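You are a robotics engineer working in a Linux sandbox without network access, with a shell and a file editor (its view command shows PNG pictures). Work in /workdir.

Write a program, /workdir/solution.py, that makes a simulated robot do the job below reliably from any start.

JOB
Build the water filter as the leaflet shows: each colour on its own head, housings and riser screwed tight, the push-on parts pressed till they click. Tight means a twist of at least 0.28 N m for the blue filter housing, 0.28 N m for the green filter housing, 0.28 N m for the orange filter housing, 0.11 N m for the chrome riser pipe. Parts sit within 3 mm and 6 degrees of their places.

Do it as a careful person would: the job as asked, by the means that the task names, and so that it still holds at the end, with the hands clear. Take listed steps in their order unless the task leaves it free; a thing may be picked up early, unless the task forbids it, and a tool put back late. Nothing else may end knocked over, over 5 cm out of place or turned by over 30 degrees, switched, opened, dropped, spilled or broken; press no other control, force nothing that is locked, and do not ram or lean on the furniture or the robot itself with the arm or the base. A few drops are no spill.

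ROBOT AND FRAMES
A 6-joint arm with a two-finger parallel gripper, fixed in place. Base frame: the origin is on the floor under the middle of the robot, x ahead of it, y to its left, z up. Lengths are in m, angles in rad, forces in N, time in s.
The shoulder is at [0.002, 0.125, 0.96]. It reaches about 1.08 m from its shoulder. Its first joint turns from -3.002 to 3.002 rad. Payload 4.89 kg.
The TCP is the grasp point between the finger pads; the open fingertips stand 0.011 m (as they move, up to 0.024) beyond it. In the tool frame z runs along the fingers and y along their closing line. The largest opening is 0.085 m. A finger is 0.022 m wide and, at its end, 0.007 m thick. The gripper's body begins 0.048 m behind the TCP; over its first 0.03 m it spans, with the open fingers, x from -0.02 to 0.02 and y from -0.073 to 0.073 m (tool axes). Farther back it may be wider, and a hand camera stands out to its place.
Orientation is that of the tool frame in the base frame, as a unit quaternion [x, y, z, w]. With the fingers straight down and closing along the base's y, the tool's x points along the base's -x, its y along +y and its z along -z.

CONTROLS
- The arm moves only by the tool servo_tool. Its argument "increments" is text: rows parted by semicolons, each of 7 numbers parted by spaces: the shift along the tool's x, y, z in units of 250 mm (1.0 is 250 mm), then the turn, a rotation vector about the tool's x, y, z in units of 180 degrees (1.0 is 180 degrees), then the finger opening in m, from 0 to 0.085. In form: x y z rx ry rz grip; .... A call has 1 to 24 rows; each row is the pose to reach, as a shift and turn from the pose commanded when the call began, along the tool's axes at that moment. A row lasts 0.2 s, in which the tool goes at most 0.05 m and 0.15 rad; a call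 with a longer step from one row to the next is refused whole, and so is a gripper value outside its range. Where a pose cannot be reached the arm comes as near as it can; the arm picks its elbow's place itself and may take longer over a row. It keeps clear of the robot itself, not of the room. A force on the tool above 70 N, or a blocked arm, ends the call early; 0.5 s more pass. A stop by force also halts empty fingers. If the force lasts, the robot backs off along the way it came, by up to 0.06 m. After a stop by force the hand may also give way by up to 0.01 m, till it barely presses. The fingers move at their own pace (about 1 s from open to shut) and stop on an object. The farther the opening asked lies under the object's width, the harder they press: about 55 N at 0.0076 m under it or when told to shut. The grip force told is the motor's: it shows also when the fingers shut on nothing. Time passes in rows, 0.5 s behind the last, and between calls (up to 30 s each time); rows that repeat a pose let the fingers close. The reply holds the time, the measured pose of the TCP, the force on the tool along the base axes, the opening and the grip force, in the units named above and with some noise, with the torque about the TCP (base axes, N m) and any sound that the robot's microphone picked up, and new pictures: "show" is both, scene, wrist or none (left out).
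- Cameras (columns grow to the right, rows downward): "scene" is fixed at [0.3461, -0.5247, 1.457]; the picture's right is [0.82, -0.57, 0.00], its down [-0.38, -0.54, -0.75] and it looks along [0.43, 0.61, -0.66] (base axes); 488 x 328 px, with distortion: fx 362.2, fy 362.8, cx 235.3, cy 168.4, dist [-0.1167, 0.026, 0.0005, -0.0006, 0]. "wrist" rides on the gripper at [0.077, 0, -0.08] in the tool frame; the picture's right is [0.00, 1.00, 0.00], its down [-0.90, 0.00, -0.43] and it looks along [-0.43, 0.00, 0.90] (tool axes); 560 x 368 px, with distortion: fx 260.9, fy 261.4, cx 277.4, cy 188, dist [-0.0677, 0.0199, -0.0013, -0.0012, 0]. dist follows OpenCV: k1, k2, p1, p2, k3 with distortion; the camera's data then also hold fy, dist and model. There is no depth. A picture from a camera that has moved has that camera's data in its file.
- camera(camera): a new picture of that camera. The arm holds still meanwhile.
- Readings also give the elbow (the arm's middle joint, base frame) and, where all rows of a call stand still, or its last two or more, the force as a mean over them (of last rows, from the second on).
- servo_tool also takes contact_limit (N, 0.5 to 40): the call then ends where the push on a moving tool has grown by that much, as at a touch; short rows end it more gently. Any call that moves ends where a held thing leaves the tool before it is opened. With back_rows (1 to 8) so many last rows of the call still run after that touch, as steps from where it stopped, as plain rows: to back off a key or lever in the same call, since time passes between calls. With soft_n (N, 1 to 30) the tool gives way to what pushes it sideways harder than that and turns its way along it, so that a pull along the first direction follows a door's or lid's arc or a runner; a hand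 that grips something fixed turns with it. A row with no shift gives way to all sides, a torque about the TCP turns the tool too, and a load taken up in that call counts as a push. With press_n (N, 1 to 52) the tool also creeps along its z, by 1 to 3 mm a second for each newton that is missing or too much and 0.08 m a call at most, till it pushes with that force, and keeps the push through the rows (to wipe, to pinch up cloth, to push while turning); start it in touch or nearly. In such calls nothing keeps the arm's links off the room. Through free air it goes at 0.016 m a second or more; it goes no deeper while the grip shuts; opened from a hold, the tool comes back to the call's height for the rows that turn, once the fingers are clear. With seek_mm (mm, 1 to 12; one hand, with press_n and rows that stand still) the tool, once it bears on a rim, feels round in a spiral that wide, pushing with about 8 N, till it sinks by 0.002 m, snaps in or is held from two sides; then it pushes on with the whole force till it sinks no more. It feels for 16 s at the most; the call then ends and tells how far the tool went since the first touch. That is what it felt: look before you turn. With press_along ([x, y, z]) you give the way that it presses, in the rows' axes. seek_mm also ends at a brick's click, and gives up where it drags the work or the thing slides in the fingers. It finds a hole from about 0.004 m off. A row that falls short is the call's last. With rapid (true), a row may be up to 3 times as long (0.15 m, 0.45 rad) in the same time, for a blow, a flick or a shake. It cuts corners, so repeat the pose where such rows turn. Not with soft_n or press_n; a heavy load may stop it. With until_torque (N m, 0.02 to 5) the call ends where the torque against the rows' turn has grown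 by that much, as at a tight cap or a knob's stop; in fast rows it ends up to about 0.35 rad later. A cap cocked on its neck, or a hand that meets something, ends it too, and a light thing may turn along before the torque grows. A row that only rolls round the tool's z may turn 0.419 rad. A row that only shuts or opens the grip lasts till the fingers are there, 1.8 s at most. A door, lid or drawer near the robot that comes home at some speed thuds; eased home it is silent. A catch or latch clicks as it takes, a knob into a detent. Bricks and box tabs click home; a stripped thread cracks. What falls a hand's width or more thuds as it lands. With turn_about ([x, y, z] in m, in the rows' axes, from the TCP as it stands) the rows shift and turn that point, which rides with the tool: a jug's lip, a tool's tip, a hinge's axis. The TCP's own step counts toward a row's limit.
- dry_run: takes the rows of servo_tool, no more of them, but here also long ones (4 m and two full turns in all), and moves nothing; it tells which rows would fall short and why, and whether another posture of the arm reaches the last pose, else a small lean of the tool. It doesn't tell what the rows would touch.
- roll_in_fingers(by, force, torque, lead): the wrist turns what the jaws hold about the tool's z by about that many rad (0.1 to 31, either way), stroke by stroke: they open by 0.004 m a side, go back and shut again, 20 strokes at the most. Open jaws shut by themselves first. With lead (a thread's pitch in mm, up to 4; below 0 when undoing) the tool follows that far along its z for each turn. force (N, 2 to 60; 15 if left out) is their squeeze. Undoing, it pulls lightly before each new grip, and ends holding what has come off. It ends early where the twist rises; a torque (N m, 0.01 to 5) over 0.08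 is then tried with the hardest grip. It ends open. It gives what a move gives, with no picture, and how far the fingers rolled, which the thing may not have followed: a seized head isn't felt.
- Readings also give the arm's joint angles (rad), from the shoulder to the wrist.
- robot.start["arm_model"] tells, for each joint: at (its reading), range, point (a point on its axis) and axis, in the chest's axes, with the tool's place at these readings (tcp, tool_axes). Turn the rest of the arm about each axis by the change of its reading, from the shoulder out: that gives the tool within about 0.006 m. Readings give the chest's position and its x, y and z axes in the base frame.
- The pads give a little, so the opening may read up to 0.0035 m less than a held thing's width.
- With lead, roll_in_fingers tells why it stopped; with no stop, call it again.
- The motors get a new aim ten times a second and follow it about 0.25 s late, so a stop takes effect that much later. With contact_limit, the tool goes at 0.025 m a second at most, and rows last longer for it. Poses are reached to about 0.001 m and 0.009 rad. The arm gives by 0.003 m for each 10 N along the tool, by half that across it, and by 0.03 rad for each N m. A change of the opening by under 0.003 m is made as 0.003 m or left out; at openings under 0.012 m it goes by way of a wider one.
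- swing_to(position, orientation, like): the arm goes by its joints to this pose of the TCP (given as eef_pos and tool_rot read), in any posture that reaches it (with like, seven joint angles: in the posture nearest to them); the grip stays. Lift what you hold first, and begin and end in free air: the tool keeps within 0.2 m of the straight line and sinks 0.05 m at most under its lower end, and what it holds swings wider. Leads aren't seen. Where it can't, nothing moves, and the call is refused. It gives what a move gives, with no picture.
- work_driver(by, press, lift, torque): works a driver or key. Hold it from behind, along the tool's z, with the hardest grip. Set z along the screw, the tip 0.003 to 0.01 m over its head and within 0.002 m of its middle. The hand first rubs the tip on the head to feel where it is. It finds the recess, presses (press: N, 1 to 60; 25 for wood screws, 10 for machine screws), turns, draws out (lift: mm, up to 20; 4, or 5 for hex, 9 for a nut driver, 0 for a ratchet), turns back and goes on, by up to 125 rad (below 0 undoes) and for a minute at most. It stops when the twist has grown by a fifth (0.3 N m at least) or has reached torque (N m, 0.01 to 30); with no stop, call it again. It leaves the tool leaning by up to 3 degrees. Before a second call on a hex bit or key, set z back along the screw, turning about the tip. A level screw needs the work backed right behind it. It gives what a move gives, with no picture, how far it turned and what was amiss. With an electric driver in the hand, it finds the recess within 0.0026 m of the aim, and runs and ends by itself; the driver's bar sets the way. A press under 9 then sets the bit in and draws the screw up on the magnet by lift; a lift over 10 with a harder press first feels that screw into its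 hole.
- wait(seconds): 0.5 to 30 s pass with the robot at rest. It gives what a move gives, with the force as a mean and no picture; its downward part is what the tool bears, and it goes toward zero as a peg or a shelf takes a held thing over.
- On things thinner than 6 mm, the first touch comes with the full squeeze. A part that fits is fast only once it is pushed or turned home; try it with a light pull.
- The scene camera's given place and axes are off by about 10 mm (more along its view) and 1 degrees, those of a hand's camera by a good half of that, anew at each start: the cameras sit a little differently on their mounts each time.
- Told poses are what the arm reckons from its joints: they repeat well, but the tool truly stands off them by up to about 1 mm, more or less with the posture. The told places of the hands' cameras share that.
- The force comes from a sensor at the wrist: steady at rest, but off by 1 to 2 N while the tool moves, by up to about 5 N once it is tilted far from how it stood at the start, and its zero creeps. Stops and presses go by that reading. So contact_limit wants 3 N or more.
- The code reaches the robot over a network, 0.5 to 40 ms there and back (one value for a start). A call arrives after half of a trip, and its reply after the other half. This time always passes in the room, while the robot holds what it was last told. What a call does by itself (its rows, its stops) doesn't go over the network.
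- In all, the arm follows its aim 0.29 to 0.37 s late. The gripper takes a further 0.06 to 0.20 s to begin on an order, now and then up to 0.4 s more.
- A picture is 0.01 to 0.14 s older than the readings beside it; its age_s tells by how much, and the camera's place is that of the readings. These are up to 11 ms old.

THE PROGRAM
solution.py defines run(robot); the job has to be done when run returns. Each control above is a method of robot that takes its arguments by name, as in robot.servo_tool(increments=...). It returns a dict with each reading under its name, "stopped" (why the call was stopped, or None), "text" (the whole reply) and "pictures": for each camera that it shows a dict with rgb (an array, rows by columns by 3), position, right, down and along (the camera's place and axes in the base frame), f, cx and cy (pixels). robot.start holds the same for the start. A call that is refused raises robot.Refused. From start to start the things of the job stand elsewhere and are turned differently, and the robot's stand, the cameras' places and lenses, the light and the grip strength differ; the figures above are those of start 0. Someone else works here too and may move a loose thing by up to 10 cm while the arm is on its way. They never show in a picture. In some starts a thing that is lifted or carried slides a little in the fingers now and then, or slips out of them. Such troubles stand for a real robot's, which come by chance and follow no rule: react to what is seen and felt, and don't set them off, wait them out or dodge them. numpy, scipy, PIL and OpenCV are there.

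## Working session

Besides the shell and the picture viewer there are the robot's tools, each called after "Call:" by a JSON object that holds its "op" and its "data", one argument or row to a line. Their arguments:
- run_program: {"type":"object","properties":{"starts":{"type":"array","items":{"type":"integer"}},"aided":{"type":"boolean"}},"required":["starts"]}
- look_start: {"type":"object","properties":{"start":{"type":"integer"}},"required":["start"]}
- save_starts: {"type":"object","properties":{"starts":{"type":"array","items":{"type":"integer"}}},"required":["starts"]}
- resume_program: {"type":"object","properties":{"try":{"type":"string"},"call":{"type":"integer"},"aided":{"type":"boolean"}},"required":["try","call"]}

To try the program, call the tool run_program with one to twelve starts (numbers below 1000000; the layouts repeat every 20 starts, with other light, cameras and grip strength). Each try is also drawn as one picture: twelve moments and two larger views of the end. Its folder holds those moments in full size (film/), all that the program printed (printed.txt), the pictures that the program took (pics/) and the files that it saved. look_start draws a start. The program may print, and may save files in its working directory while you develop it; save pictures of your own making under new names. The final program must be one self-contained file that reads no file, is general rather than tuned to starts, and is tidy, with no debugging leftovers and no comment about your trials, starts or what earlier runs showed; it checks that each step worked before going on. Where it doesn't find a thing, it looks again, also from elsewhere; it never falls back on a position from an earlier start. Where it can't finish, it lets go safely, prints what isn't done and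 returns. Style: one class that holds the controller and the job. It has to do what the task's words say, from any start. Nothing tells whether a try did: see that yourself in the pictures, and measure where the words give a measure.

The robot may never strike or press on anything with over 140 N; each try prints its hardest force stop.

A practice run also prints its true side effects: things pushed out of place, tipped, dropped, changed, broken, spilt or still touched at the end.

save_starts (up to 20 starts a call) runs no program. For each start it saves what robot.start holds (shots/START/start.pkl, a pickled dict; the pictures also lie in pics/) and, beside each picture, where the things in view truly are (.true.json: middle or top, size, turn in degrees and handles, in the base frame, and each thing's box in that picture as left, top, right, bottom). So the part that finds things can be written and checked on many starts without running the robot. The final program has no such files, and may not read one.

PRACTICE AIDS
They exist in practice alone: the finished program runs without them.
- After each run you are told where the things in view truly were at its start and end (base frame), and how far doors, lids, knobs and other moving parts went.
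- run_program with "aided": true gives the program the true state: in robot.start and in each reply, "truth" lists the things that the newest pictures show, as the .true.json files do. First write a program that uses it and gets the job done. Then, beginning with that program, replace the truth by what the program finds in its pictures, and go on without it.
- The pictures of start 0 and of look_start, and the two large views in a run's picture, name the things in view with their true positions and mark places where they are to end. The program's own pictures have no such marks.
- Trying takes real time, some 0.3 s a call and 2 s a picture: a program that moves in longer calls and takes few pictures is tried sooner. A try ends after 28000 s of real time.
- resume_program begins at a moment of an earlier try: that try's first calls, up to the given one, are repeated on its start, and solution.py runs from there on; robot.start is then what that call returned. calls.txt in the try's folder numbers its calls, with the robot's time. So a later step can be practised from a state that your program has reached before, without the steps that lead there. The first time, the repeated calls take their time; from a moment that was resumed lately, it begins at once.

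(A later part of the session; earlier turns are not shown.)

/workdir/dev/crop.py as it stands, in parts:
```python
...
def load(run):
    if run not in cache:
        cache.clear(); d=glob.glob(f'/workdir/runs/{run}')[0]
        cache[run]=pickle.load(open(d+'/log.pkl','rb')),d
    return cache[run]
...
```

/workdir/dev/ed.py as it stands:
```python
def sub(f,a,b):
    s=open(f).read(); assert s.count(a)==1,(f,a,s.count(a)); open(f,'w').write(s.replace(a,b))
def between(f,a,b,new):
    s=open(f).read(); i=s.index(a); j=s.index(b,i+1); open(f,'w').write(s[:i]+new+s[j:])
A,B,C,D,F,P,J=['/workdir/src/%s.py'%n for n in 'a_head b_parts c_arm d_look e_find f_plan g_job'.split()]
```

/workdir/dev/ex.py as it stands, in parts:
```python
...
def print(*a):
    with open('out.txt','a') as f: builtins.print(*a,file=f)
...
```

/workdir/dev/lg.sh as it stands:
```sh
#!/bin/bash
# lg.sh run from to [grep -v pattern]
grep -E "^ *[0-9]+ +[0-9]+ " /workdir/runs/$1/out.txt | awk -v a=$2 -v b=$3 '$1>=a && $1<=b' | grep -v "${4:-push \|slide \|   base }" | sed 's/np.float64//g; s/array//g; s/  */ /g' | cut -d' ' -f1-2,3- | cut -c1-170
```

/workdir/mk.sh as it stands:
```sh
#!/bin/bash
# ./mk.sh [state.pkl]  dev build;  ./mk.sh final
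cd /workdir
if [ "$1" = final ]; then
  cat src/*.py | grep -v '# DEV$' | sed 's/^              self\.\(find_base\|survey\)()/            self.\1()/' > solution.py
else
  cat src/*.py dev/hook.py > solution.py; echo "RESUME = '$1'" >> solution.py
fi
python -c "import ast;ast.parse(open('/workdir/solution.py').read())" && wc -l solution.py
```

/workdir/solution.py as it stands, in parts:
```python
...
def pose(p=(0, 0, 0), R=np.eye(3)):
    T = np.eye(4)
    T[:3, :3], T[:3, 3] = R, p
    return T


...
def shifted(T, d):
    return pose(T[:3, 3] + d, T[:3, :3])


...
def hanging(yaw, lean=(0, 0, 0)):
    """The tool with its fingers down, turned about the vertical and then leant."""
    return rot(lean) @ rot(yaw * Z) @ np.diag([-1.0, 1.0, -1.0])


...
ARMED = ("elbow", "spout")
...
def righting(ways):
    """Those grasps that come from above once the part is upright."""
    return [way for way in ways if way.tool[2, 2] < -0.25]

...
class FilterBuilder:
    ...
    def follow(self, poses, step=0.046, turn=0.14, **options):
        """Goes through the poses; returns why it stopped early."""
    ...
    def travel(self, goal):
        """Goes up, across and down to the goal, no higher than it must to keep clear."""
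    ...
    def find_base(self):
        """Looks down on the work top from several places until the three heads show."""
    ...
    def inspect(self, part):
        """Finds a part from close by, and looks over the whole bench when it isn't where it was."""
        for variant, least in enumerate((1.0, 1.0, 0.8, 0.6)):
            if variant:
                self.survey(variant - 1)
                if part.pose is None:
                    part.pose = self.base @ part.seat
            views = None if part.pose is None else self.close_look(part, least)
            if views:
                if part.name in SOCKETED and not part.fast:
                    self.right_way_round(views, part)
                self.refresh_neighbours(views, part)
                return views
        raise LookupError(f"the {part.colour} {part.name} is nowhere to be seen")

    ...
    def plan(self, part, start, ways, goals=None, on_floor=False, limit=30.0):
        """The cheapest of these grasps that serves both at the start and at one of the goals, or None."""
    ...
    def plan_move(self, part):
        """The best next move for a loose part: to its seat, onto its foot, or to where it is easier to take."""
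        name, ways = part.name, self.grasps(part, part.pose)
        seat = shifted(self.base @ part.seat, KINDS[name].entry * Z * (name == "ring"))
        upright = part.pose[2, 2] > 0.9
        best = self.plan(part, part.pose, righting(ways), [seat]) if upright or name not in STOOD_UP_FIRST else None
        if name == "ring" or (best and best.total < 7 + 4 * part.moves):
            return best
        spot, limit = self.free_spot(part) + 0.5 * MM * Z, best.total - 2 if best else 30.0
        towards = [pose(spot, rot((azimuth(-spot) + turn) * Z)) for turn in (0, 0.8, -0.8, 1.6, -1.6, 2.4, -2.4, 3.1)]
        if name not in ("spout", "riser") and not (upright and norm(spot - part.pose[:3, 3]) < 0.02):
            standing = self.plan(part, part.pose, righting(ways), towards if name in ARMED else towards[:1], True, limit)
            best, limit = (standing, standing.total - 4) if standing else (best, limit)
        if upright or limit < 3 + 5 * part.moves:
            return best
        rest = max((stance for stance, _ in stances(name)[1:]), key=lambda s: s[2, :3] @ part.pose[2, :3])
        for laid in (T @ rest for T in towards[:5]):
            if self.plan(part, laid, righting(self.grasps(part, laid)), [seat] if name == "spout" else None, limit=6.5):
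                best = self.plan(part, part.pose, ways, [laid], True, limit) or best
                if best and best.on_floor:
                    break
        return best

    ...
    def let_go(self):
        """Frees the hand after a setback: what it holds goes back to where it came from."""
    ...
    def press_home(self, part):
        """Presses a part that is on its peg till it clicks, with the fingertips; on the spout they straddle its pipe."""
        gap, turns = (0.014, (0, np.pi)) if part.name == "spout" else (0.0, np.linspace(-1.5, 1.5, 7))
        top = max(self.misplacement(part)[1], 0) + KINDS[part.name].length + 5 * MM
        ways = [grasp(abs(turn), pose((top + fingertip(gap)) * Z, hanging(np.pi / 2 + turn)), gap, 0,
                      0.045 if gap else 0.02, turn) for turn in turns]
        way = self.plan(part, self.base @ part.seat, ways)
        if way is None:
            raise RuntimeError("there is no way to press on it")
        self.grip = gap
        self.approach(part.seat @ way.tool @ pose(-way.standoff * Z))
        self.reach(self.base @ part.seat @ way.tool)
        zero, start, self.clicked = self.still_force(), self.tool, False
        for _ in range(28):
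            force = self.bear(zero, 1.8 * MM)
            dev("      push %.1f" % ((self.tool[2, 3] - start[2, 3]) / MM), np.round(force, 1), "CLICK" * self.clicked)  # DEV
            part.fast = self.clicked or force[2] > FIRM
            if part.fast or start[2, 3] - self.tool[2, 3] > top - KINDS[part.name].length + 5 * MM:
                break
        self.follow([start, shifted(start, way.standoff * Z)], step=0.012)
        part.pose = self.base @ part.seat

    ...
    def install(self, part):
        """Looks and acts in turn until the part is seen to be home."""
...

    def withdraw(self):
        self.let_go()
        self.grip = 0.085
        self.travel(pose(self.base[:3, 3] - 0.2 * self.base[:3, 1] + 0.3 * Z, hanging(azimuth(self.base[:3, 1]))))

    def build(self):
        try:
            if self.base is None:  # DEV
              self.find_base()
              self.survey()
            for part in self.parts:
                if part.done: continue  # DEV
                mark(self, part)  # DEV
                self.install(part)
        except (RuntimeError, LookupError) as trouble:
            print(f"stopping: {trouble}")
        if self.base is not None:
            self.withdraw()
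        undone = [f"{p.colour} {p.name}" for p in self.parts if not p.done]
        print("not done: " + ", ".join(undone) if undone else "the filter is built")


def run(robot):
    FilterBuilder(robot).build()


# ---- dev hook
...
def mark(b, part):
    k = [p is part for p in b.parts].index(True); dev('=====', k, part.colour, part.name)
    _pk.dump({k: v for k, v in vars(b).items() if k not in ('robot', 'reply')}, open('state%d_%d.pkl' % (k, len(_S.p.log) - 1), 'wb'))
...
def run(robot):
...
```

```bash
cd /workdir; python - <<'E'
import sys; sys.path.insert(0,'dev')
from ed import *
between(J,'    def withdraw(self):','def run(robot):','''    def withdraw(self):
        """Takes the empty hand clear of the filter."""
        self.let_go()
        self.grip = 0.085
        try:
            self.travel(self.base @ pose([0, -0.2, 0.3], hanging(np.pi / 2)))
        except RuntimeError:
            self.follow([shifted(self.tool, 0.15 * Z)], contact_limit=10)

    def build(self):
        try:
            if self.base is None:  # DEV
              self.find_base()
            for part in self.parts:
                if part.done: continue  # DEV
                mark(self, part)  # DEV
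                self.install(part)
        except (RuntimeError, LookupError, self.robot.Refused) as trouble:
            print(f"stopping: {trouble}")
        if self.base is not None:
            self.withdraw()
        undone = [f"{p.colour} {p.name}" for p in self.parts if not p.done]
        print("not done: " + ", ".join(undone) if undone else "the filter is built")


''')
sub(F,'''        """Finds a part from close by, and looks over the whole bench when it isn't where it was."""
''','''        """Finds a part from close by; looks over the whole bench if it is not yet found, or not where it was."""
''')
sub(J,'"""Presses a part that is on its peg till it clicks, with the fingertips; on the spout they straddle its pipe."""','"""Presses a part on its peg till it clicks, with the fingertips; on the spout they straddle its pipe."""')
sub(P,'''            standing = self.plan(part, part.pose, righting(ways), towards if name in ARMED else towards[:1], True, limit)
''','''            goals = towards if name in ARMED else towards[:1]
            standing = self.plan(part, part.pose, righting(ways), goals, True, limit)
''')
E
./mk.sh final; awk 'length>120{print FILENAME": "FNR": "length}' solution.py; tail -16 solution.py; ./mk.sh; cp -r src old/src_030
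```

```text
1796 solution.py

    def build(self):
        try:
            self.find_base()
            for part in self.parts:
                self.install(part)
        except (RuntimeError, LookupError, self.robot.Refused) as trouble:
            print(f"stopping: {trouble}")
        if self.base is not None:
            self.withdraw()
        undone = [f"{p.colour} {p.name}" for p in self.parts if not p.done]
        print("not done: " + ", ".join(undone) if undone else "the filter is built")


def run(robot):
    FilterBuilder(robot).build()
1869 solution.py
```

Call:
{"op": "run_program", "data": {
  "starts": [20,21,24,26,29,30,31,36,32,22,27,35],
  "aided": true
}}

```text
start 20: the program ran to its end; ended at 2330 s after 1350 calls; force stops 0; side effects: none; picture: runs/030_start20/film.png
truly, at the start (base frame, m): water filter base middle [0.799, 0.202, 0.759], turned -94.0 degrees; black sealing ring middle [0.68, -0.034, 0.75], turned -90.0 degrees; black sealing ring middle [0.68, -0.11, 0.75], turned -90.0 degrees; black sealing ring middle [0.68, -0.186, 0.75], turned -90.0 degrees; sediment cartridge middle [0.674, 0.459, 0.754], turned 100.0 degrees; blue filter housing middle [0.787, 0.557, 0.793], turned -87.0 degrees; red vent cap middle [0.685, 0.062, 0.737], turned -149.0 degrees; carbon cartridge middle [0.679, 0.627, 0.775], turned -87.0 degrees; green filter housing middle [0.791, 0.478, 0.793], turned -87.0 degrees; red vent cap middle [0.752, -0.082, 0.744], turned -90.0 degrees; mineral cartridge middle [0.683, 0.551, 0.775], turned -87.0 degrees; orange filter housing middle [0.782, 0.636, 0.793], turned -87.0 degrees; red vent cap middle [0.827, -0.218, 0.744], turned 8.0 degrees; chrome riser pipe middle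 [0.84, -0.04, 0.801], turned -90.0 degrees; chrome swivel spout middle [0.816, -0.11, 0.772], turned -90.0 degrees; grey inlet elbow middle [0.749, -0.129, 0.745], turned -98.0 degrees
truly, at the end (base frame, m): water filter base middle [0.797, 0.203, 0.759], turned -94.0 degrees; black sealing ring middle [0.808, 0.127, 0.764], turned 177.0 degrees; black sealing ring middle [0.813, 0.21, 0.764], turned -4.0 degrees; black sealing ring middle [0.818, 0.293, 0.764], turned -6.0 degrees; sediment cartridge middle [0.818, 0.293, 0.816], turned -80.0 degrees; blue filter housing middle [0.818, 0.293, 0.822], turned -99.0 degrees; red vent cap middle [0.808, 0.128, 0.879], turned -153.0 degrees; carbon cartridge middle [0.813, 0.211, 0.816], turned -90.0 degrees; green filter housing middle [0.813, 0.211, 0.822], turned -97.0 degrees; red vent cap middle [0.818, 0.293, 0.879], turned -94.0 degrees; mineral cartridge middle [0.808, 0.128, 0.816], turned -90.0 degrees; orange filter housing middle [0.808, 0.128, 0.822], turned -82.0 degrees; red vent cap middle [0.813, 0.211, 0.879], turned -84.0 degrees; chrome riser pipe middle [0.784, 0.071, 0.827], turned -84.0 degrees; chrome swivel spout middle [0.761, 0.073, 0.916], turned -94.0 degrees; grey inlet elbow middle [0.763, 0.338, 0.777], turned -96.0 degrees
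the filter is built

start 21: the program ran to its end; ended at 2390 s after 1314 calls; force stops 0; side effects: none; picture: runs/030_start21/film.png
truly, at the start (base frame, m): water filter base middle [0.68, 0.15, 0.759], turned -90.0 degrees; black sealing ring middle [0.575, -0.083, 0.75], turned -89.0 degrees; black sealing ring middle [0.576, -0.159, 0.75], turned -89.0 degrees; black sealing ring middle [0.577, -0.235, 0.75], turned -89.0 degrees; sediment cartridge middle [0.576, 0.272, 0.747], turned -121.0 degrees; blue filter housing middle [0.692, 0.489, 0.793], turned -81.0 degrees; red vent cap middle [0.569, 0.028, 0.737], turned -151.0 degrees; carbon cartridge middle [0.577, 0.548, 0.775], turned -81.0 degrees; green filter housing middle [0.704, 0.411, 0.793], turned -81.0 degrees; red vent cap middle [0.648, -0.13, 0.744], turned -89.0 degrees; mineral cartridge middle [0.589, 0.473, 0.775], turned -81.0 degrees; orange filter housing middle [0.68, 0.567, 0.793], turned -81.0 degrees; red vent cap middle [0.648, -0.182, 0.744], turned -89.0 degrees; chrome riser pipe middle [0.735, -0.087, 0.801], turned -89.0 degrees; chrome swivel spout middle [0.679, -0.107, 0.745], turned 126.0 degrees; grey inlet elbow middle [0.768, -0.235, 0.745], turned -44.0 degrees
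truly, at the end (base frame, m): water filter base middle [0.677, 0.151, 0.759], turned -89.0 degrees; black sealing ring middle [0.694, 0.077, 0.764], turned -176.0 degrees; black sealing ring middle [0.693, 0.16, 0.764], turned 178.0 degrees; black sealing ring middle [0.692, 0.243, 0.764], turned 0.0 degrees; sediment cartridge middle [0.692, 0.243, 0.816], turned 178.0 degrees; blue filter housing middle [0.692, 0.243, 0.822], turned -87.0 degrees; red vent cap middle [0.694, 0.077, 0.879], turned -151.0 degrees; carbon cartridge middle [0.693, 0.16, 0.816], turned -80.0 degrees; green filter housing middle [0.693, 0.16, 0.822], turned -88.0 degrees; red vent cap middle [0.693, 0.16, 0.879], turned -59.0 degrees; mineral cartridge middle [0.694, 0.077, 0.816], turned -80.0 degrees; orange filter housing middle [0.694, 0.077, 0.822], turned -89.0 degrees; red vent cap middle [0.692, 0.243, 0.879], turned -89.0 degrees; chrome riser pipe middle [0.674, 0.019, 0.827], turned -81.0 degrees; chrome swivel spout middle [0.651, 0.019, 0.916], turned -92.0 degrees; grey inlet elbow middle [0.634, 0.283, 0.777], turned -89.0 degrees
the filter is built

start 24: the program ran to its end; ended at 2363 s after 1354 calls; force stops 0; side effects: none; picture: runs/030_start24/film.png
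truly, at the start (base frame, m): water filter base middle [0.677, 0.038, 0.759], turned -94.0 degrees; black sealing ring middle [0.58, -0.184, 0.75], turned -90.0 degrees; black sealing ring middle [0.58, -0.26, 0.75], turned -90.0 degrees; black sealing ring middle [0.58, -0.336, 0.75], turned -90.0 degrees; sediment cartridge middle [0.657, 0.322, 0.754], turned 80.0 degrees; blue filter housing middle [0.71, 0.393, 0.793], turned -94.0 degrees; red vent cap middle [0.649, -0.192, 0.744], turned 135.0 degrees; carbon cartridge middle [0.611, 0.475, 0.775], turned -94.0 degrees; green filter housing middle [0.733, 0.317, 0.793], turned -19.0 degrees; red vent cap middle [0.769, -0.267, 0.744], turned -92.0 degrees; mineral cartridge middle [0.606, 0.4, 0.775], turned -94.0 degrees; orange filter housing middle [0.715, 0.472, 0.793], turned -94.0 degrees; red vent cap middle [0.725, -0.267, 0.744], turned -1.0 degrees; chrome riser pipe middle [0.74, -0.19, 0.801], turned -90.0 degrees; chrome swivel spout middle [0.746, -0.37, 0.749], turned 162.0 degrees; grey inlet elbow middle [0.718, -0.309, 0.745], turned 41.0 degrees
truly, at the end (base frame, m): water filter base middle [0.675, 0.038, 0.759], turned -94.0 degrees; black sealing ring middle [0.686, -0.036, 0.764], turned -5.0 degrees; black sealing ring middle [0.691, 0.046, 0.764], turned -4.0 degrees; black sealing ring middle [0.696, 0.129, 0.764], turned -4.0 degrees; sediment cartridge middle [0.696, 0.129, 0.816], turned -86.0 degrees; blue filter housing middle [0.696, 0.129, 0.822], turned -106.0 degrees; red vent cap middle [0.696, 0.129, 0.879], turned 132.0 degrees; carbon cartridge middle [0.691, 0.046, 0.816], turned -97.0 degrees; green filter housing middle [0.691, 0.046, 0.822], turned -31.0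 degrees; red vent cap middle [0.686, -0.036, 0.879], turned -95.0 degrees; mineral cartridge middle [0.686, -0.036, 0.816], turned -97.0 degrees; orange filter housing middle [0.686, -0.036, 0.822], turned -106.0 degrees; red vent cap middle [0.691, 0.046, 0.879], turned -34.0 degrees; chrome riser pipe middle [0.662, -0.093, 0.827], turned -87.0 degrees; chrome swivel spout middle [0.639, -0.09, 0.916], turned -97.0 degrees; grey inlet elbow middle [0.641, 0.174, 0.777], turned -97.0 degrees
the filter is built

start 26: the program ran to its end; ended at 2443 s after 1405 calls; force stops 0; side effects: none; picture: runs/030_start26/film.png
truly, at the start (base frame, m): water filter base middle [0.706, 0.21, 0.759], turned -96.0 degrees; black sealing ring middle [0.58, -0.034, 0.75], turned -90.0 degrees; black sealing ring middle [0.58, -0.11, 0.75], turned -90.0 degrees; black sealing ring middle [0.58, -0.186, 0.75], turned -90.0 degrees; sediment cartridge middle [0.611, 0.465, 0.754], turned 159.0 degrees; blue filter housing middle [0.697, 0.545, 0.793], turned -96.0 degrees; red vent cap middle [0.658, -0.047, 0.744], turned 83.0 degrees; carbon cartridge middle [0.602, 0.632, 0.775], turned -96.0 degrees; green filter housing middle [0.689, 0.467, 0.793], turned -96.0 degrees; red vent cap middle [0.77, -0.115, 0.744], turned -166.0 degrees; mineral cartridge middle [0.594, 0.556, 0.775], turned -96.0 degrees; orange filter housing middle [0.706, 0.624, 0.793], turned -96.0 degrees; red vent cap middle [0.673, -0.148, 0.744], turned -70.0 degrees; chrome riser pipe middle [0.74, -0.04, 0.801], turned -90.0 degrees; chrome swivel spout middle [0.719, -0.154, 0.745], turned 91.0 degrees; grey inlet elbow middle [0.762, -0.188, 0.745], turned 81.0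 degrees
truly, at the end (base frame, m): water filter base middle [0.704, 0.211, 0.759], turned -95.0 degrees; black sealing ring middle [0.721, 0.218, 0.764], turned 175.0 degrees; black sealing ring middle [0.728, 0.301, 0.764], turned 175.0 degrees; sediment cartridge middle [0.728, 0.301, 0.816], turned 171.0 degrees; blue filter housing middle [0.728, 0.301, 0.822], turned -111.0 degrees; red vent cap middle [0.721, 0.218, 0.879], turned 76.0 degrees; carbon cartridge middle [0.721, 0.218, 0.816], turned -101.0 degrees; green filter housing middle [0.721, 0.218, 0.822], turned -110.0 degrees; red vent cap middle [0.713, 0.135, 0.879], turned -173.0 degrees; mineral cartridge middle [0.713, 0.135, 0.816], turned -101.0 degrees; orange filter housing middle [0.713, 0.135, 0.822], turned -111.0 degrees; red vent cap middle [0.728, 0.301, 0.879], turned -44.0 degrees; chrome riser pipe middle [0.688, 0.08, 0.827], turned -84.0 degrees; chrome swivel spout middle [0.664, 0.081, 0.916], turned -94.0 degrees; grey inlet elbow middle [0.674, 0.347, 0.777], turned -94.0 degrees; black flow knob middle [0.66, 0.181, 0.773], turned -125.0 degrees
the filter is built

start 29: the program ran to its end; ended at 2530 s after 1450 calls; force stops 1, the hardest at 70 N; side effects: none; picture: runs/030_start29/film.png
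truly, at the start (base frame, m): water filter base middle [0.829, 0.259, 0.759], turned -89.0 degrees; black sealing ring middle [0.68, 0.016, 0.75], turned -90.0 degrees; black sealing ring middle [0.68, -0.06, 0.75], turned -90.0 degrees; black sealing ring middle [0.68, -0.136, 0.75], turned -90.0 degrees; sediment cartridge middle [0.673, 0.38, 0.747], turned -81.0 degrees; blue filter housing middle [0.764, 0.588, 0.793], turned -84.0 degrees; red vent cap middle [0.759, 0.048, 0.744], turned -115.0 degrees; carbon cartridge middle [0.654, 0.653, 0.775], turned -84.0 degrees; green filter housing middle [0.694, 0.517, 0.764], turned 106.0 degrees; red vent cap middle [0.844, -0.167, 0.744], turned -113.0 degrees; mineral cartridge middle [0.661, 0.578, 0.775], turned -84.0 degrees; orange filter housing middle [0.757, 0.666, 0.793], turned -84.0 degrees; red vent cap middle [0.764, -0.019, 0.744], turned -77.0 degrees; chrome riser pipe middle [0.84, 0.01, 0.801], turned -90.0 degrees; chrome swivel spout middle [0.861, -0.062, 0.745], turned -53.0 degrees; grey inlet elbow middle [0.82, -0.112, 0.745], turned -54.0 degrees
truly, at the end (base frame, m): water filter base middle [0.827, 0.259, 0.759], turned -89.0 degrees; black sealing ring middle [0.845, 0.186, 0.764], turned 1.0 degrees; black sealing ring middle [0.843, 0.269, 0.764], turned -178.0 degrees; black sealing ring middle [0.842, 0.351, 0.764], turned -179.0 degrees; sediment cartridge middle [0.842, 0.352, 0.816], turned 175.0 degrees; blue filter housing middle [0.842, 0.352, 0.822], turned -92.0 degrees; red vent cap middle [0.845, 0.186, 0.879], turned 157.0 degrees; carbon cartridge middle [0.843, 0.269, 0.816], turned -83.0 degrees; green filter housing middle [0.843, 0.269, 0.822], turned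 -32.0 degrees; red vent cap middle [0.842, 0.352, 0.879], turned 153.0 degrees; mineral cartridge middle [0.845, 0.186, 0.817], turned -83.0 degrees; orange filter housing middle [0.845, 0.186, 0.822], turned -91.0 degrees; red vent cap middle [0.843, 0.269, 0.879], turned -75.0 degrees; chrome riser pipe middle [0.826, 0.127, 0.827], turned -79.0 degrees; chrome swivel spout middle [0.802, 0.127, 0.916], turned -89.0 degrees; grey inlet elbow middle [0.783, 0.392, 0.777], turned -88.0 degrees
the filter is built

start 30: the program ran to its end; ended at 2382 s after 1315 calls; force stops 0; side effects: none; picture: runs/030_start30/film.png
truly, at the start (base frame, m): water filter base middle [0.765, 0.094, 0.759], turned -78.0 degrees; black sealing ring middle [0.63, -0.134, 0.75], turned -90.0 degrees; black sealing ring middle [0.63, -0.21, 0.75], turned -90.0 degrees; black sealing ring middle [0.63, -0.286, 0.75], turned -90.0 degrees; sediment cartridge middle [0.623, 0.347, 0.754], turned 107.0 degrees; blue filter housing middle [0.74, 0.451, 0.793], turned -75.0 degrees; red vent cap middle [0.629, -0.017, 0.737], turned -94.0 degrees; carbon cartridge middle [0.62, 0.498, 0.775], turned -75.0 degrees; green filter housing middle [0.761, 0.375, 0.793], turned -75.0 degrees; red vent cap middle [0.682, -0.217, 0.744], turned 172.0 degrees; mineral cartridge middle [0.64, 0.424, 0.775], turned -75.0 degrees; orange filter housing middle [0.719, 0.528, 0.793], turned -75.0 degrees; red vent cap middle [0.715, -0.246, 0.744], turned 6.0 degrees; chrome riser pipe middle [0.79, -0.14, 0.801], turned -90.0 degrees; chrome swivel spout middle [0.82, -0.197, 0.749], turned 28.0 degrees; grey inlet elbow middle [0.782, -0.285, 0.751], turned -90.0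 degrees
truly, at the end (base frame, m): water filter base middle [0.762, 0.094, 0.759], turned -77.0 degrees; black sealing ring middle [0.794, 0.025, 0.764], turned -167.0 degrees; black sealing ring middle [0.758, 0.187, 0.764], turned -167.0 degrees; black sealing ring middle [0.776, 0.107, 0.764], turned 11.0 degrees; sediment cartridge middle [0.758, 0.187, 0.816], turned -99.0 degrees; blue filter housing middle [0.758, 0.187, 0.822], turned -72.0 degrees; red vent cap middle [0.794, 0.025, 0.879], turned -83.0 degrees; carbon cartridge middle [0.776, 0.106, 0.817], turned -66.0 degrees; green filter housing middle [0.776, 0.106, 0.822], turned -72.0 degrees; red vent cap middle [0.776, 0.106, 0.879], turned 179.0 degrees; mineral cartridge middle [0.794, 0.025, 0.816], turned -63.0 degrees; orange filter housing middle [0.794, 0.025, 0.822], turned -70.0 degrees; red vent cap middle [0.758, 0.187, 0.879], turned 20.0 degrees; chrome riser pipe middle [0.787, -0.036, 0.827], turned -71.0 degrees; chrome swivel spout middle [0.764, -0.041, 0.916], turned -77.0 degrees; grey inlet elbow middle [0.693, 0.215, 0.777], turned -78.0 degrees
the filter is built

start 31: the program ran to its end; ended at 2541 s after 1466 calls; force stops 0; side effects: none; picture: runs/030_start31/film.png
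truly, at the start (base frame, m): water filter base middle [0.701, 0.103, 0.759], turned -85.0 degrees; black sealing ring middle [0.596, -0.133, 0.75], turned -92.0 degrees; black sealing ring middle [0.594, -0.209, 0.75], turned -92.0 degrees; black sealing ring middle [0.592, -0.285, 0.75], turned -92.0 degrees; sediment cartridge middle [0.555, 0.255, 0.747], turned 5.0 degrees; blue filter housing middle [0.645, 0.435, 0.793], turned -84.0 degrees; red vent cap middle [0.668, -0.131, 0.744], turned -92.0 degrees; carbon cartridge middle [0.534, 0.501, 0.775], turned -84.0 degrees; green filter housing middle [0.653, 0.356, 0.793], turned -84.0 degrees; red vent cap middle [0.751, -0.188, 0.744], turned 51.0 degrees; mineral cartridge middle [0.542, 0.425, 0.775], turned -84.0 degrees; orange filter housing middle [0.638, 0.514, 0.793], turned -84.0 degrees; red vent cap middle [0.665, -0.235, 0.744], turned -92.0 degrees; chrome riser pipe middle [0.756, -0.144, 0.801], turned -92.0 degrees; chrome swivel spout middle [0.777, -0.257, 0.749], turned -140.0 degrees; grey inlet elbow middle [0.705, -0.167, 0.745], turned 111.0 degrees
truly, at the end (base frame, m): water filter base middle [0.699, 0.104, 0.759], turned -84.0 degrees; black sealing ring middle [0.713, 0.114, 0.764], turned -169.0 degrees; black sealing ring middle [0.705, 0.197, 0.764], turned -170.0 degrees; black sealing ring middle [0.722, 0.032, 0.764], turned -171.0 degrees; sediment cartridge middle [0.705, 0.197, 0.816], turned -157.0 degrees; blue filter housing middle [0.705, 0.197, 0.822], turned -86.0 degrees; red vent cap middle [0.714, 0.114, 0.879], turned -85.0 degrees; carbon cartridge middle [0.713, 0.114, 0.816], turned -78.0 degrees; green filter housing middle [0.714, 0.114, 0.822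], turned -86.0 degrees; red vent cap middle [0.722, 0.032, 0.879], turned -8.0 degrees; mineral cartridge middle [0.722, 0.032, 0.816], turned -78.0 degrees; orange filter housing middle [0.722, 0.032, 0.822], turned -84.0 degrees; red vent cap middle [0.705, 0.197, 0.879], turned -85.0 degrees; chrome riser pipe middle [0.708, -0.028, 0.827], turned -75.0 degrees; chrome swivel spout middle [0.684, -0.031, 0.916], turned -82.0 degrees; grey inlet elbow middle [0.643, 0.232, 0.777], turned -85.0 degrees
the filter is built

start 36: the program ran to its end; ended at 2512 s after 1445 calls; force stops 0; side effects: none; picture: runs/030_start36/film.png
truly, at the start (base frame, m): water filter base middle [0.768, 0.101, 0.759], turned -101.0 degrees; black sealing ring middle [0.63, -0.134, 0.75], turned -90.0 degrees; black sealing ring middle [0.63, -0.21, 0.75], turned -90.0 degrees; black sealing ring middle [0.63, -0.286, 0.75], turned -90.0 degrees; sediment cartridge middle [0.606, 0.213, 0.747], turned 142.0 degrees; blue filter housing middle [0.74, 0.424, 0.793], turned -88.0 degrees; red vent cap middle [0.642, -0.012, 0.737], turned -160.0 degrees; carbon cartridge middle [0.633, 0.495, 0.775], turned -88.0 degrees; green filter housing middle [0.744, 0.345, 0.793], turned -88.0 degrees; red vent cap middle [0.729, -0.164, 0.744], turned 14.0 degrees; mineral cartridge middle [0.636, 0.419, 0.775], turned -88.0 degrees; orange filter housing middle [0.737, 0.503, 0.793], turned -88.0 degrees; red vent cap middle [0.703, -0.249, 0.744], turned -27.0 degrees; chrome riser pipe middle [0.79, -0.14, 0.801], turned -90.0 degrees; chrome swivel spout middle [0.791, -0.223, 0.745], turned 156.0 degrees; grey inlet elbow middle [0.776, -0.3, 0.745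], turned 113.0 degrees
truly, at the end (base frame, m): water filter base middle [0.769, 0.101, 0.759], turned -102.0 degrees; black sealing ring middle [0.786, 0.106, 0.764], turned -13.0 degrees; black sealing ring middle [0.804, 0.189, 0.764], turned -10.0 degrees; black sealing ring middle [0.769, 0.026, 0.764], turned 169.0 degrees; sediment cartridge middle [0.803, 0.188, 0.816], turned 155.0 degrees; blue filter housing middle [0.803, 0.188, 0.822], turned -104.0 degrees; red vent cap middle [0.769, 0.026, 0.879], turned -172.0 degrees; carbon cartridge middle [0.786, 0.107, 0.816], turned -99.0 degrees; green filter housing middle [0.786, 0.107, 0.822], turned -108.0 degrees; red vent cap middle [0.786, 0.107, 0.879], turned 5.0 degrees; mineral cartridge middle [0.769, 0.026, 0.816], turned -100.0 degrees; orange filter housing middle [0.769, 0.026, 0.822], turned -106.0 degrees; red vent cap middle [0.803, 0.188, 0.879], turned 11.0 degrees; chrome riser pipe middle [0.737, -0.027, 0.827], turned -92.0 degrees; chrome swivel spout middle [0.714, -0.022, 0.916], turned -101.0 degrees; grey inlet elbow middle [0.755, 0.24, 0.777], turned -104.0 degrees
red cap: the fingers did not close on it as they should; trying again
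the filter is built

start 32: the program ran to its end; ended at 2498 s after 1389 calls; force stops 0; side effects: none; picture: runs/030_start32/film.png
truly, at the start (base frame, m): water filter base middle [0.823, 0.145, 0.759], turned -104.0 degrees; black sealing ring middle [0.684, -0.084, 0.75], turned -91.0 degrees; black sealing ring middle [0.683, -0.16, 0.75], turned -91.0 degrees; black sealing ring middle [0.682, -0.236, 0.75], turned -91.0 degrees; sediment cartridge middle [0.656, 0.27, 0.747], turned -164.0 degrees; blue filter housing middle [0.77, 0.477, 0.793], turned -100.0 degrees; red vent cap middle [0.671, 0.021, 0.737], turned 16.0 degrees; carbon cartridge middle [0.681, 0.57, 0.775], turned -100.0 degrees; green filter housing middle [0.756, 0.399, 0.793], turned -100.0 degrees; red vent cap middle [0.745, -0.119, 0.744], turned 177.0 degrees; mineral cartridge middle [0.668, 0.495, 0.775], turned -100.0 degrees; orange filter housing middle [0.784, 0.554, 0.793], turned -100.0 degrees; red vent cap middle [0.809, -0.2, 0.744], turned -60.0 degrees; chrome riser pipe middle [0.844, -0.092, 0.801], turned -91.0 degrees; chrome swivel spout middle [0.856, -0.153, 0.745], turned -65.0 degrees; grey inlet elbow middle [0.75, -0.178, 0.745], turned 84.0 degrees
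truly, at the end (base frame, m): water filter base middle [0.82, 0.146, 0.759], turned -104.0 degrees; black sealing ring middle [0.838, 0.151, 0.764], turned 164.0 degrees; black sealing ring middle [0.858, 0.231, 0.764], turned 169.0 degrees; black sealing ring middle [0.819, 0.07, 0.764], turned 166.0 degrees; sediment cartridge middle [0.858, 0.232, 0.817], turned -115.0 degrees; blue filter housing middle [0.858, 0.232, 0.822], turned -120.0 degrees; red vent cap middle [0.818, 0.07, 0.879], turned 2.0 degrees; carbon cartridge middle [0.838, 0.151, 0.816], turned -114.0 degrees; green filter housing middle [0.838, 0.151, 0.822], turned -122.0 degrees; red vent cap middle [0.838, 0.151, 0.879], turned 162.0 degrees; mineral cartridge middle [0.818, 0.071, 0.817], turned -114.0 degrees; orange filter housing middle [0.818, 0.07, 0.822], turned -92.0 degrees; red vent cap middle [0.858, 0.232, 0.879], turned -74.0 degrees; chrome riser pipe middle [0.785, 0.019, 0.827], turned -102.0 degrees; chrome swivel spout middle [0.762, 0.026, 0.916], turned -107.0 degrees; grey inlet elbow middle [0.811, 0.285, 0.777], turned -105.0 degrees
the filter is built

start 22: the program ran to its end; ended at 2479 s after 1408 calls; force stops 0; side effects: none; picture: runs/030_start22/film.png
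truly, at the start (base frame, m): water filter base middle [0.73, 0.25, 0.759], turned -90.0 degrees; black sealing ring middle [0.613, 0.021, 0.75], turned -90.0 degrees; black sealing ring middle [0.612, -0.055, 0.75], turned -90.0 degrees; black sealing ring middle [0.612, -0.131, 0.75], turned -90.0 degrees; sediment cartridge middle [0.606, 0.404, 0.747], turned 154.0 degrees; blue filter housing middle [0.746, 0.576, 0.793], turned -100.0 degrees; red vent cap middle [0.83, 0.098, 0.737], turned 100.0 degrees; carbon cartridge middle [0.657, 0.669, 0.775], turned -100.0 degrees; green filter housing middle [0.732, 0.498, 0.793], turned -100.0 degrees; red vent cap middle [0.747, -0.123, 0.744], turned 176.0 degrees; mineral cartridge middle [0.643, 0.594, 0.775], turned -100.0 degrees; orange filter housing middle [0.76, 0.654, 0.793], turned -100.0 degrees; red vent cap middle [0.747, -0.157, 0.744], turned 0.0 degrees; chrome riser pipe middle [0.773, 0.015, 0.801], turned -90.0 degrees; chrome swivel spout middle [0.797, -0.064, 0.749], turned 71.0 degrees; grey inlet elbow middle [0.799, -0.141, 0.745], turned -43.0 degrees
truly, at the end (base frame, m): water filter base middle [0.728, 0.25, 0.759], turned -90.0 degrees; black sealing ring middle [0.744, 0.176, 0.764], turned -178.0 degrees; black sealing ring middle [0.744, 0.342, 0.764], turned -179.0 degrees; black sealing ring middle [0.744, 0.259, 0.764], turned -179.0 degrees; sediment cartridge middle [0.744, 0.342, 0.816], turned 179.0 degrees; blue filter housing middle [0.744, 0.342, 0.822], turned -107.0 degrees; red vent cap middle [0.744, 0.176, 0.879], turned 71.0 degrees; carbon cartridge middle [0.744, 0.259, 0.816], turned -100.0 degrees; green filter housing middle [0.744, 0.259, 0.822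], turned -106.0 degrees; red vent cap middle [0.744, 0.259, 0.879], turned 176.0 degrees; mineral cartridge middle [0.744, 0.176, 0.816], turned -99.0 degrees; orange filter housing middle [0.744, 0.176, 0.822], turned -91.0 degrees; red vent cap middle [0.744, 0.342, 0.879], turned -89.0 degrees; chrome riser pipe middle [0.724, 0.118, 0.827], turned -80.0 degrees; chrome swivel spout middle [0.701, 0.118, 0.916], turned -89.0 degrees; grey inlet elbow middle [0.686, 0.383, 0.777], turned -89.0 degrees
black ring: the arm was stopped on its way; trying again
the filter is built

start 27: the program ran to its end; ended at 2362 s after 1324 calls; force stops 0; side effects: none; picture: runs/030_start27/film.png
truly, at the start (base frame, m): water filter base middle [0.662, 0.257, 0.759], turned -94.0 degrees; black sealing ring middle [0.53, 0.016, 0.75], turned -90.0 degrees; black sealing ring middle [0.53, -0.06, 0.75], turned -90.0 degrees; black sealing ring middle [0.53, -0.136, 0.75], turned -90.0 degrees; sediment cartridge middle [0.524, 0.39, 0.747], turned 145.0 degrees; blue filter housing middle [0.656, 0.581, 0.793], turned -90.0 degrees; red vent cap middle [0.536, 0.121, 0.737], turned 26.0 degrees; carbon cartridge middle [0.553, 0.657, 0.775], turned -90.0 degrees; green filter housing middle [0.532, 0.508, 0.793], turned 3.0 degrees; red vent cap middle [0.638, -0.021, 0.744], turned 162.0 degrees; mineral cartridge middle [0.552, 0.581, 0.775], turned -90.0 degrees; orange filter housing middle [0.657, 0.66, 0.793], turned -90.0 degrees; red vent cap middle [0.602, -0.084, 0.744], turned -90.0 degrees; chrome riser pipe middle [0.69, 0.01, 0.801], turned -90.0 degrees; chrome swivel spout middle [0.666, -0.06, 0.772], turned -90.0 degrees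; grey inlet elbow middle [0.663, -0.154, 0.745], turned 17.0 degrees
truly, at the end (base frame, m): water filter base middle [0.597, 0.195, 0.759], turned -14.0 degrees; blue filter housing middle [0.512, 0.233, 0.822], turned -28.0 degrees; red vent cap middle [0.673, 0.193, 0.879], turned 58.0 degrees; carbon cartridge middle [0.592, 0.213, 0.816], turned -21.0 degrees; green filter housing middle [0.592, 0.213, 0.822], turned 70.0 degrees; red vent cap middle [0.512, 0.233, 0.879], turned -62.0 degrees; mineral cartridge middle [0.673, 0.193, 0.816], turned -44.0 degrees; orange filter housing middle [0.673, 0.193, 0.822], turned -23.0 degrees; red vent cap middle [0.592, 0.213, 0.879], turned -14.0 degrees; chrome riser pipe middle [0.725, 0.16, 0.827], turned 0.0 degrees; chrome swivel spout middle [0.719, 0.137, 0.916], turned -13.0 degrees; grey inlet elbow middle [0.458, 0.186, 0.777], turned -14.0 degrees; black flow knob middle [0.62, 0.148, 0.773], turned -2.0 degrees; water filter leaflet middle [0.936, 0.345, 0.863], turned -80.0 degrees
the filter is built

start 35: the program ran to its end; ended at 2327 s after 1361 calls; force stops 0; side effects: none; picture: runs/030_start35/film.png
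truly, at the start (base frame, m): water filter base middle [0.812, 0.041, 0.759], turned -88.0 degrees; black sealing ring middle [0.663, -0.193, 0.75], turned -88.0 degrees; black sealing ring middle [0.665, -0.269, 0.75], turned -88.0 degrees; black sealing ring middle [0.668, -0.345, 0.75], turned -88.0 degrees; sediment cartridge middle [0.705, 0.291, 0.754], turned -26.0 degrees; blue filter housing middle [0.798, 0.373, 0.793], turned -93.0 degrees; red vent cap middle [0.674, -0.069, 0.737], turned 139.0 degrees; carbon cartridge middle [0.698, 0.454, 0.775], turned -93.0 degrees; green filter housing middle [0.66, 0.155, 0.757], turned -124.0 degrees; red vent cap middle [0.842, -0.303, 0.744], turned -40.0 degrees; mineral cartridge middle [0.694, 0.378, 0.775], turned -93.0 degrees; orange filter housing middle [0.802, 0.452, 0.793], turned -93.0 degrees; red vent cap middle [0.732, -0.253, 0.744], turned 49.0 degrees; chrome riser pipe middle [0.823, -0.195, 0.801], turned -88.0 degrees; chrome swivel spout middle [0.794, -0.252, 0.745], turned -99.0 degrees; grey inlet elbow middle [0.82, -0.34, 0.751], turned -88.0 degrees
truly, at the end (base frame, m): water filter base middle [0.809, 0.041, 0.759], turned -87.0 degrees; black sealing ring middle [0.821, 0.134, 0.764], turned -173.0 degrees; black sealing ring middle [0.824, 0.051, 0.764], turned 5.0 degrees; black sealing ring middle [0.829, -0.032, 0.764], turned 4.0 degrees; sediment cartridge middle [0.821, 0.134, 0.816], turned -154.0 degrees; blue filter housing middle [0.821, 0.134, 0.822], turned -99.0 degrees; red vent cap middle [0.828, -0.032, 0.879], turned 143.0 degrees; carbon cartridge middle [0.825, 0.051, 0.816], turned -90.0 degrees; green filter housing middle [0.825, 0.051, 0.822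], turned 153.0 degrees; red vent cap middle [0.825, 0.051, 0.879], turned -37.0 degrees; mineral cartridge middle [0.828, -0.032, 0.816], turned -90.0 degrees; orange filter housing middle [0.828, -0.032, 0.822], turned -99.0 degrees; red vent cap middle [0.821, 0.134, 0.879], turned 52.0 degrees; chrome riser pipe middle [0.811, -0.091, 0.827], turned -77.0 degrees; chrome swivel spout middle [0.788, -0.093, 0.916], turned -85.0 degrees; grey inlet elbow middle [0.761, 0.173, 0.777], turned -89.0 degrees
the filter is built
```

```bash
cd /workdir; python - <<'E'
import pickle
log=pickle.load(open('runs/030_start27/log.pkl','rb'))
last=None
for i,e in enumerate(log):
    for t in e[2].get('truth') or []:
        if 'filter base' in t['name']:
            k=(t['centre'][0],t['centre'][1],t['yaw'])
            if last is None or abs(k[0]-last[0])+abs(k[1]-last[1])>0.0025 or abs(k[2]-last[2])>1.5:
                print(i,k,e[2]['eef_pos']); last=k
for run in ('22','29'):
    log=pickle.load(open('runs/030_start%s/log.pkl'%run,'rb'))
    for i,e in enumerate(log):
        s=e[2].get('stopped')
        if s and 'as much as was asked' not in s and e[0]=='servo_tool': print(run,i,s[:160],e[2]['eef_pos'],e[2]['force'],'snap' in e[2]['text'])
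E
grep -n "=====" runs/030_start27/out.txt | head -5; grep -h TROUBLE runs/030_start*/out.txt | cut -c1-100
```

```text
0 (0.662, 0.257, -94.0) [0.3575, 0.3945, 1.0396]
596 (0.66, 0.256, -95.0) [0.6699, 0.1808, 0.7919]
597 (0.6, 0.186, -16.0) [0.6752, 0.1825, 0.8207]
599 (0.599, 0.197, -13.0) [0.6023, 0.2686, 1.0011]
1100 (0.597, 0.195, -14.0) [0.6732, 0.1937, 0.8807]
22 593 stopped in row 3: the held thing left the tool; the commanded pose is now the measured one [0.745, 0.1769, 0.8319] [1.0, -0.5, -0.9] False
29 326 stopped in row 4: the held thing left the tool; the commanded pose is now the measured one [0.8427, 0.3511, 0.8032] [0.5, 0.7, 0.2] False
29 346 stopped in row 4: the held thing left the tool; the commanded pose is now the measured one [0.8428, 0.351, 0.8014] [1.2, 0.6, -0.3] False
29 806 stopped in row 2: the force on the tool passed its limit at 70 N (the readings are from after the stop); the commanded pose is now the measured one [0.847, 0.2688, 0.8788] [-0.5, 0.4, 4.1] True
2:  22   39 ===== 0 black knob
48: 121  429 ===== 1 grey elbow
95: 238  747 ===== 2 black ring
146: 368 1066 ===== 3 black ring
197: 497 1375 ===== 4 black ring
 593 1617 TROUBLE the arm was stopped on its way 157, 1.573, -1.435]
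1211 3789 TROUBLE the fingers did not close on it as they should 3, 0.03]
```

View /workdir/runs/030_start27/film.png

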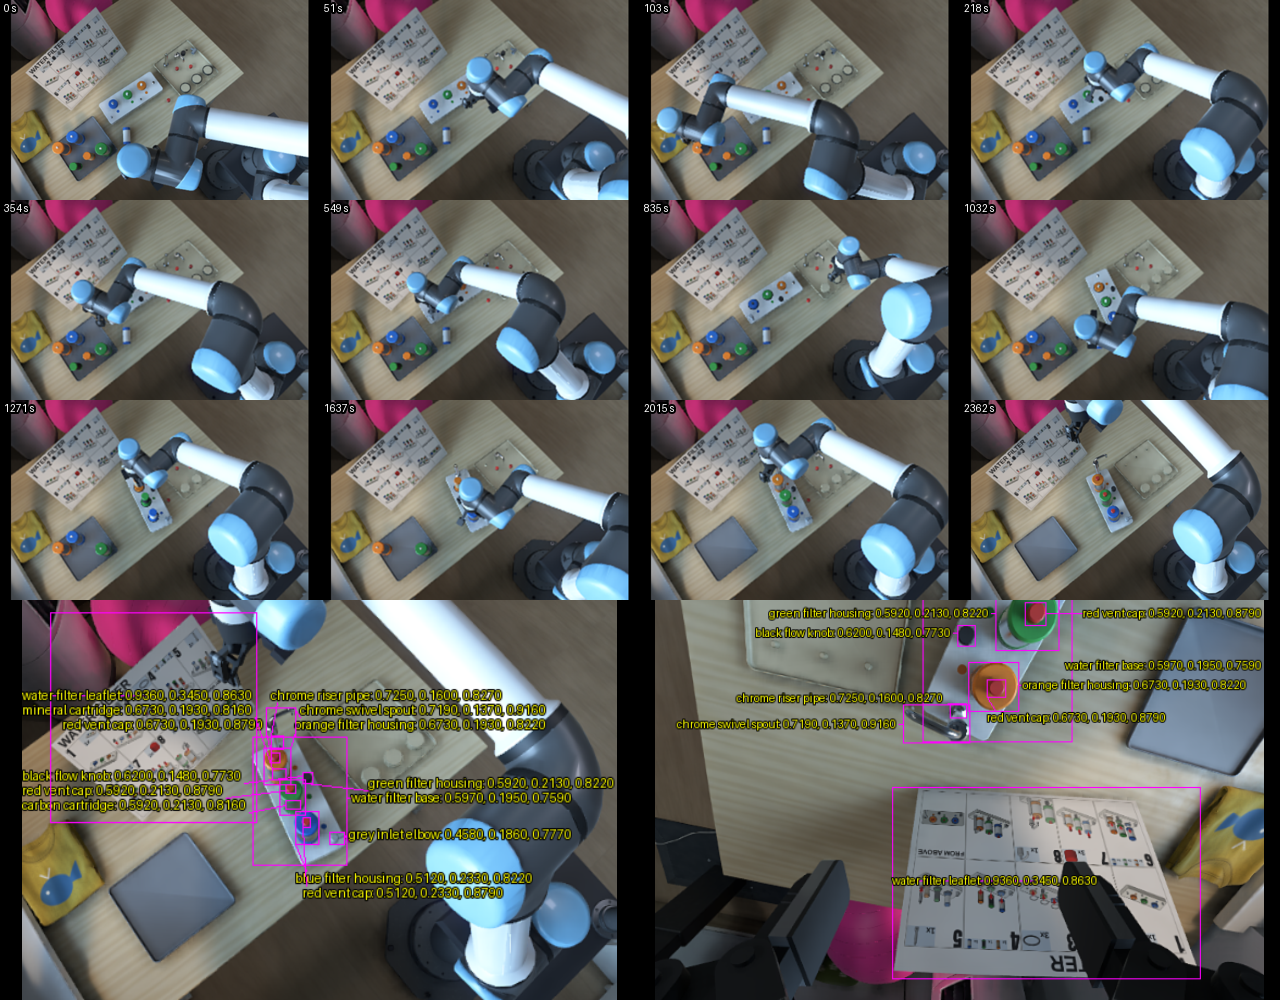

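```bash
cd /workdir; python - <<'E'
import pickle
def show(run,a,b):
    log=pickle.load(open('runs/%s/log.pkl'%run,'rb'))
    for i in range(a,b):
        e=log[i]; r=e[2]
        print(i,e[0][:5],r['eef_pos'],r['force'],r['moment'],r['opening'],r['finger_force'],(r.get('stopped') or '')[:50], 'thud' in r['text'])
show('030_start27',580,601); print(); show('030_start22',583,595); print(); show('030_start29',316,328)
E
dev/lg.sh 030_start27 560 625 xxxx
```

```text
 560 1540 slide 8.1 [-4.1 -1.7 8.7]
 561 1544 slide 8.0 [-2.3 -3.1 9.9]
 562 1547 slide 7.8 [-0.7 -0.8 13.2]
 563 1551 slide 6.3 [-1. -1.4 15.5]
 564 1554 slide 6.2 [-1.9 -1.4 18.3]
 565 1557 slide 6.0 [-3. -1.3 22.8]
 566 1561 slide 1.6 [ 0.3 2. 14.7]
 578 1592 base [0.2 0.3 1.2] found 1.00 tint 0.79 48
 578 1593 seen ring [1.28 1.28 1.27 1.26 1.23] at [673 181 766] tilt 2 ERR [ 0.3 -0.8 -0. ] true tilt 4 yaw -3.0
 578 1593 offset [0.2 1.8 1.8 0. ] False
 580 1601 base [ 0.3 -0.3 -0.4] found 1.00 tint 1.00 16
 587 1609 slide tamp 7.5 [ 0.5 -0.1 -0.1]
 588 1610 slide tamp 5.5 [0.3 0.4 0. ]
 589 1612 slide tamp 5.0 [-0.2 -0.3 2.4]
 590 1614 slide tamp 4.5 [-0.5 0. 5.1]
 591 1617 slide tamp 4.3 [-1.5 0.1 9.2]
 592 1620 slide tamp 4.2 [-0.5 1.6 11.7]
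 593 1623 slide tamp 3.3 [-1.6 1.9 14.1]
 594 1625 slide tamp 2.9 [-1.5 -0.4 18. ]
 595 1628 slide tamp 2.8 [-2.8 -1. 22.8]
 598 1646 base [ 2.9 -0.9 0.2] found 0.06 tint 0.00 24
 600 1652 base [-0.1 -0.4 -0.5] found 1.00 tint 1.00 21
 602 1657 base [ 0.2 -0.1 1. ] found 1.00 tint 1.00 22
 609 1667 slide tamp 8.1 [-0.1 -0.5 0.1]
 610 1668 slide tamp 6.6 [-0.6 -0.2 -0.3]
 611 1670 slide tamp 4.5 [-0. 0.2 0. ]
 612 1673 slide tamp 3.6 [-0.4 -0.3 1.7]
 613 1675 slide tamp 3.5 [-1.1 -0.3 4.8]
 614 1678 slide tamp 3.4 [-1.9 -0.7 8.3]
 615 1681 slide tamp 3.3 [-1.5 1.3 13.2]
 616 1685 slide tamp 3.3 [-0.9 -0.3 14.9]
 617 1688 slide tamp 3.2 [-1.5 -0.1 19.4]
 624 1701 base [-0.4 -0.1 -0.5] found 0.96 tint 1.00 48
 624 1702 seen ring [1.22 1.22 1.22 1.21 1.21] at [676 196 765] tilt 3 ERR [ 0.9 -0.3 0.9] true tilt 0 yaw 78.0
 624 1702 offset [0.4 0.7 2.8 0. ] True
 624 1702 ===== 5 blue cartridgeTraceback (most recent call last):
  File "<stdin>", line 7, in <module>
  File "<stdin>", line 6, in show
KeyError: 'eef_pos'
```

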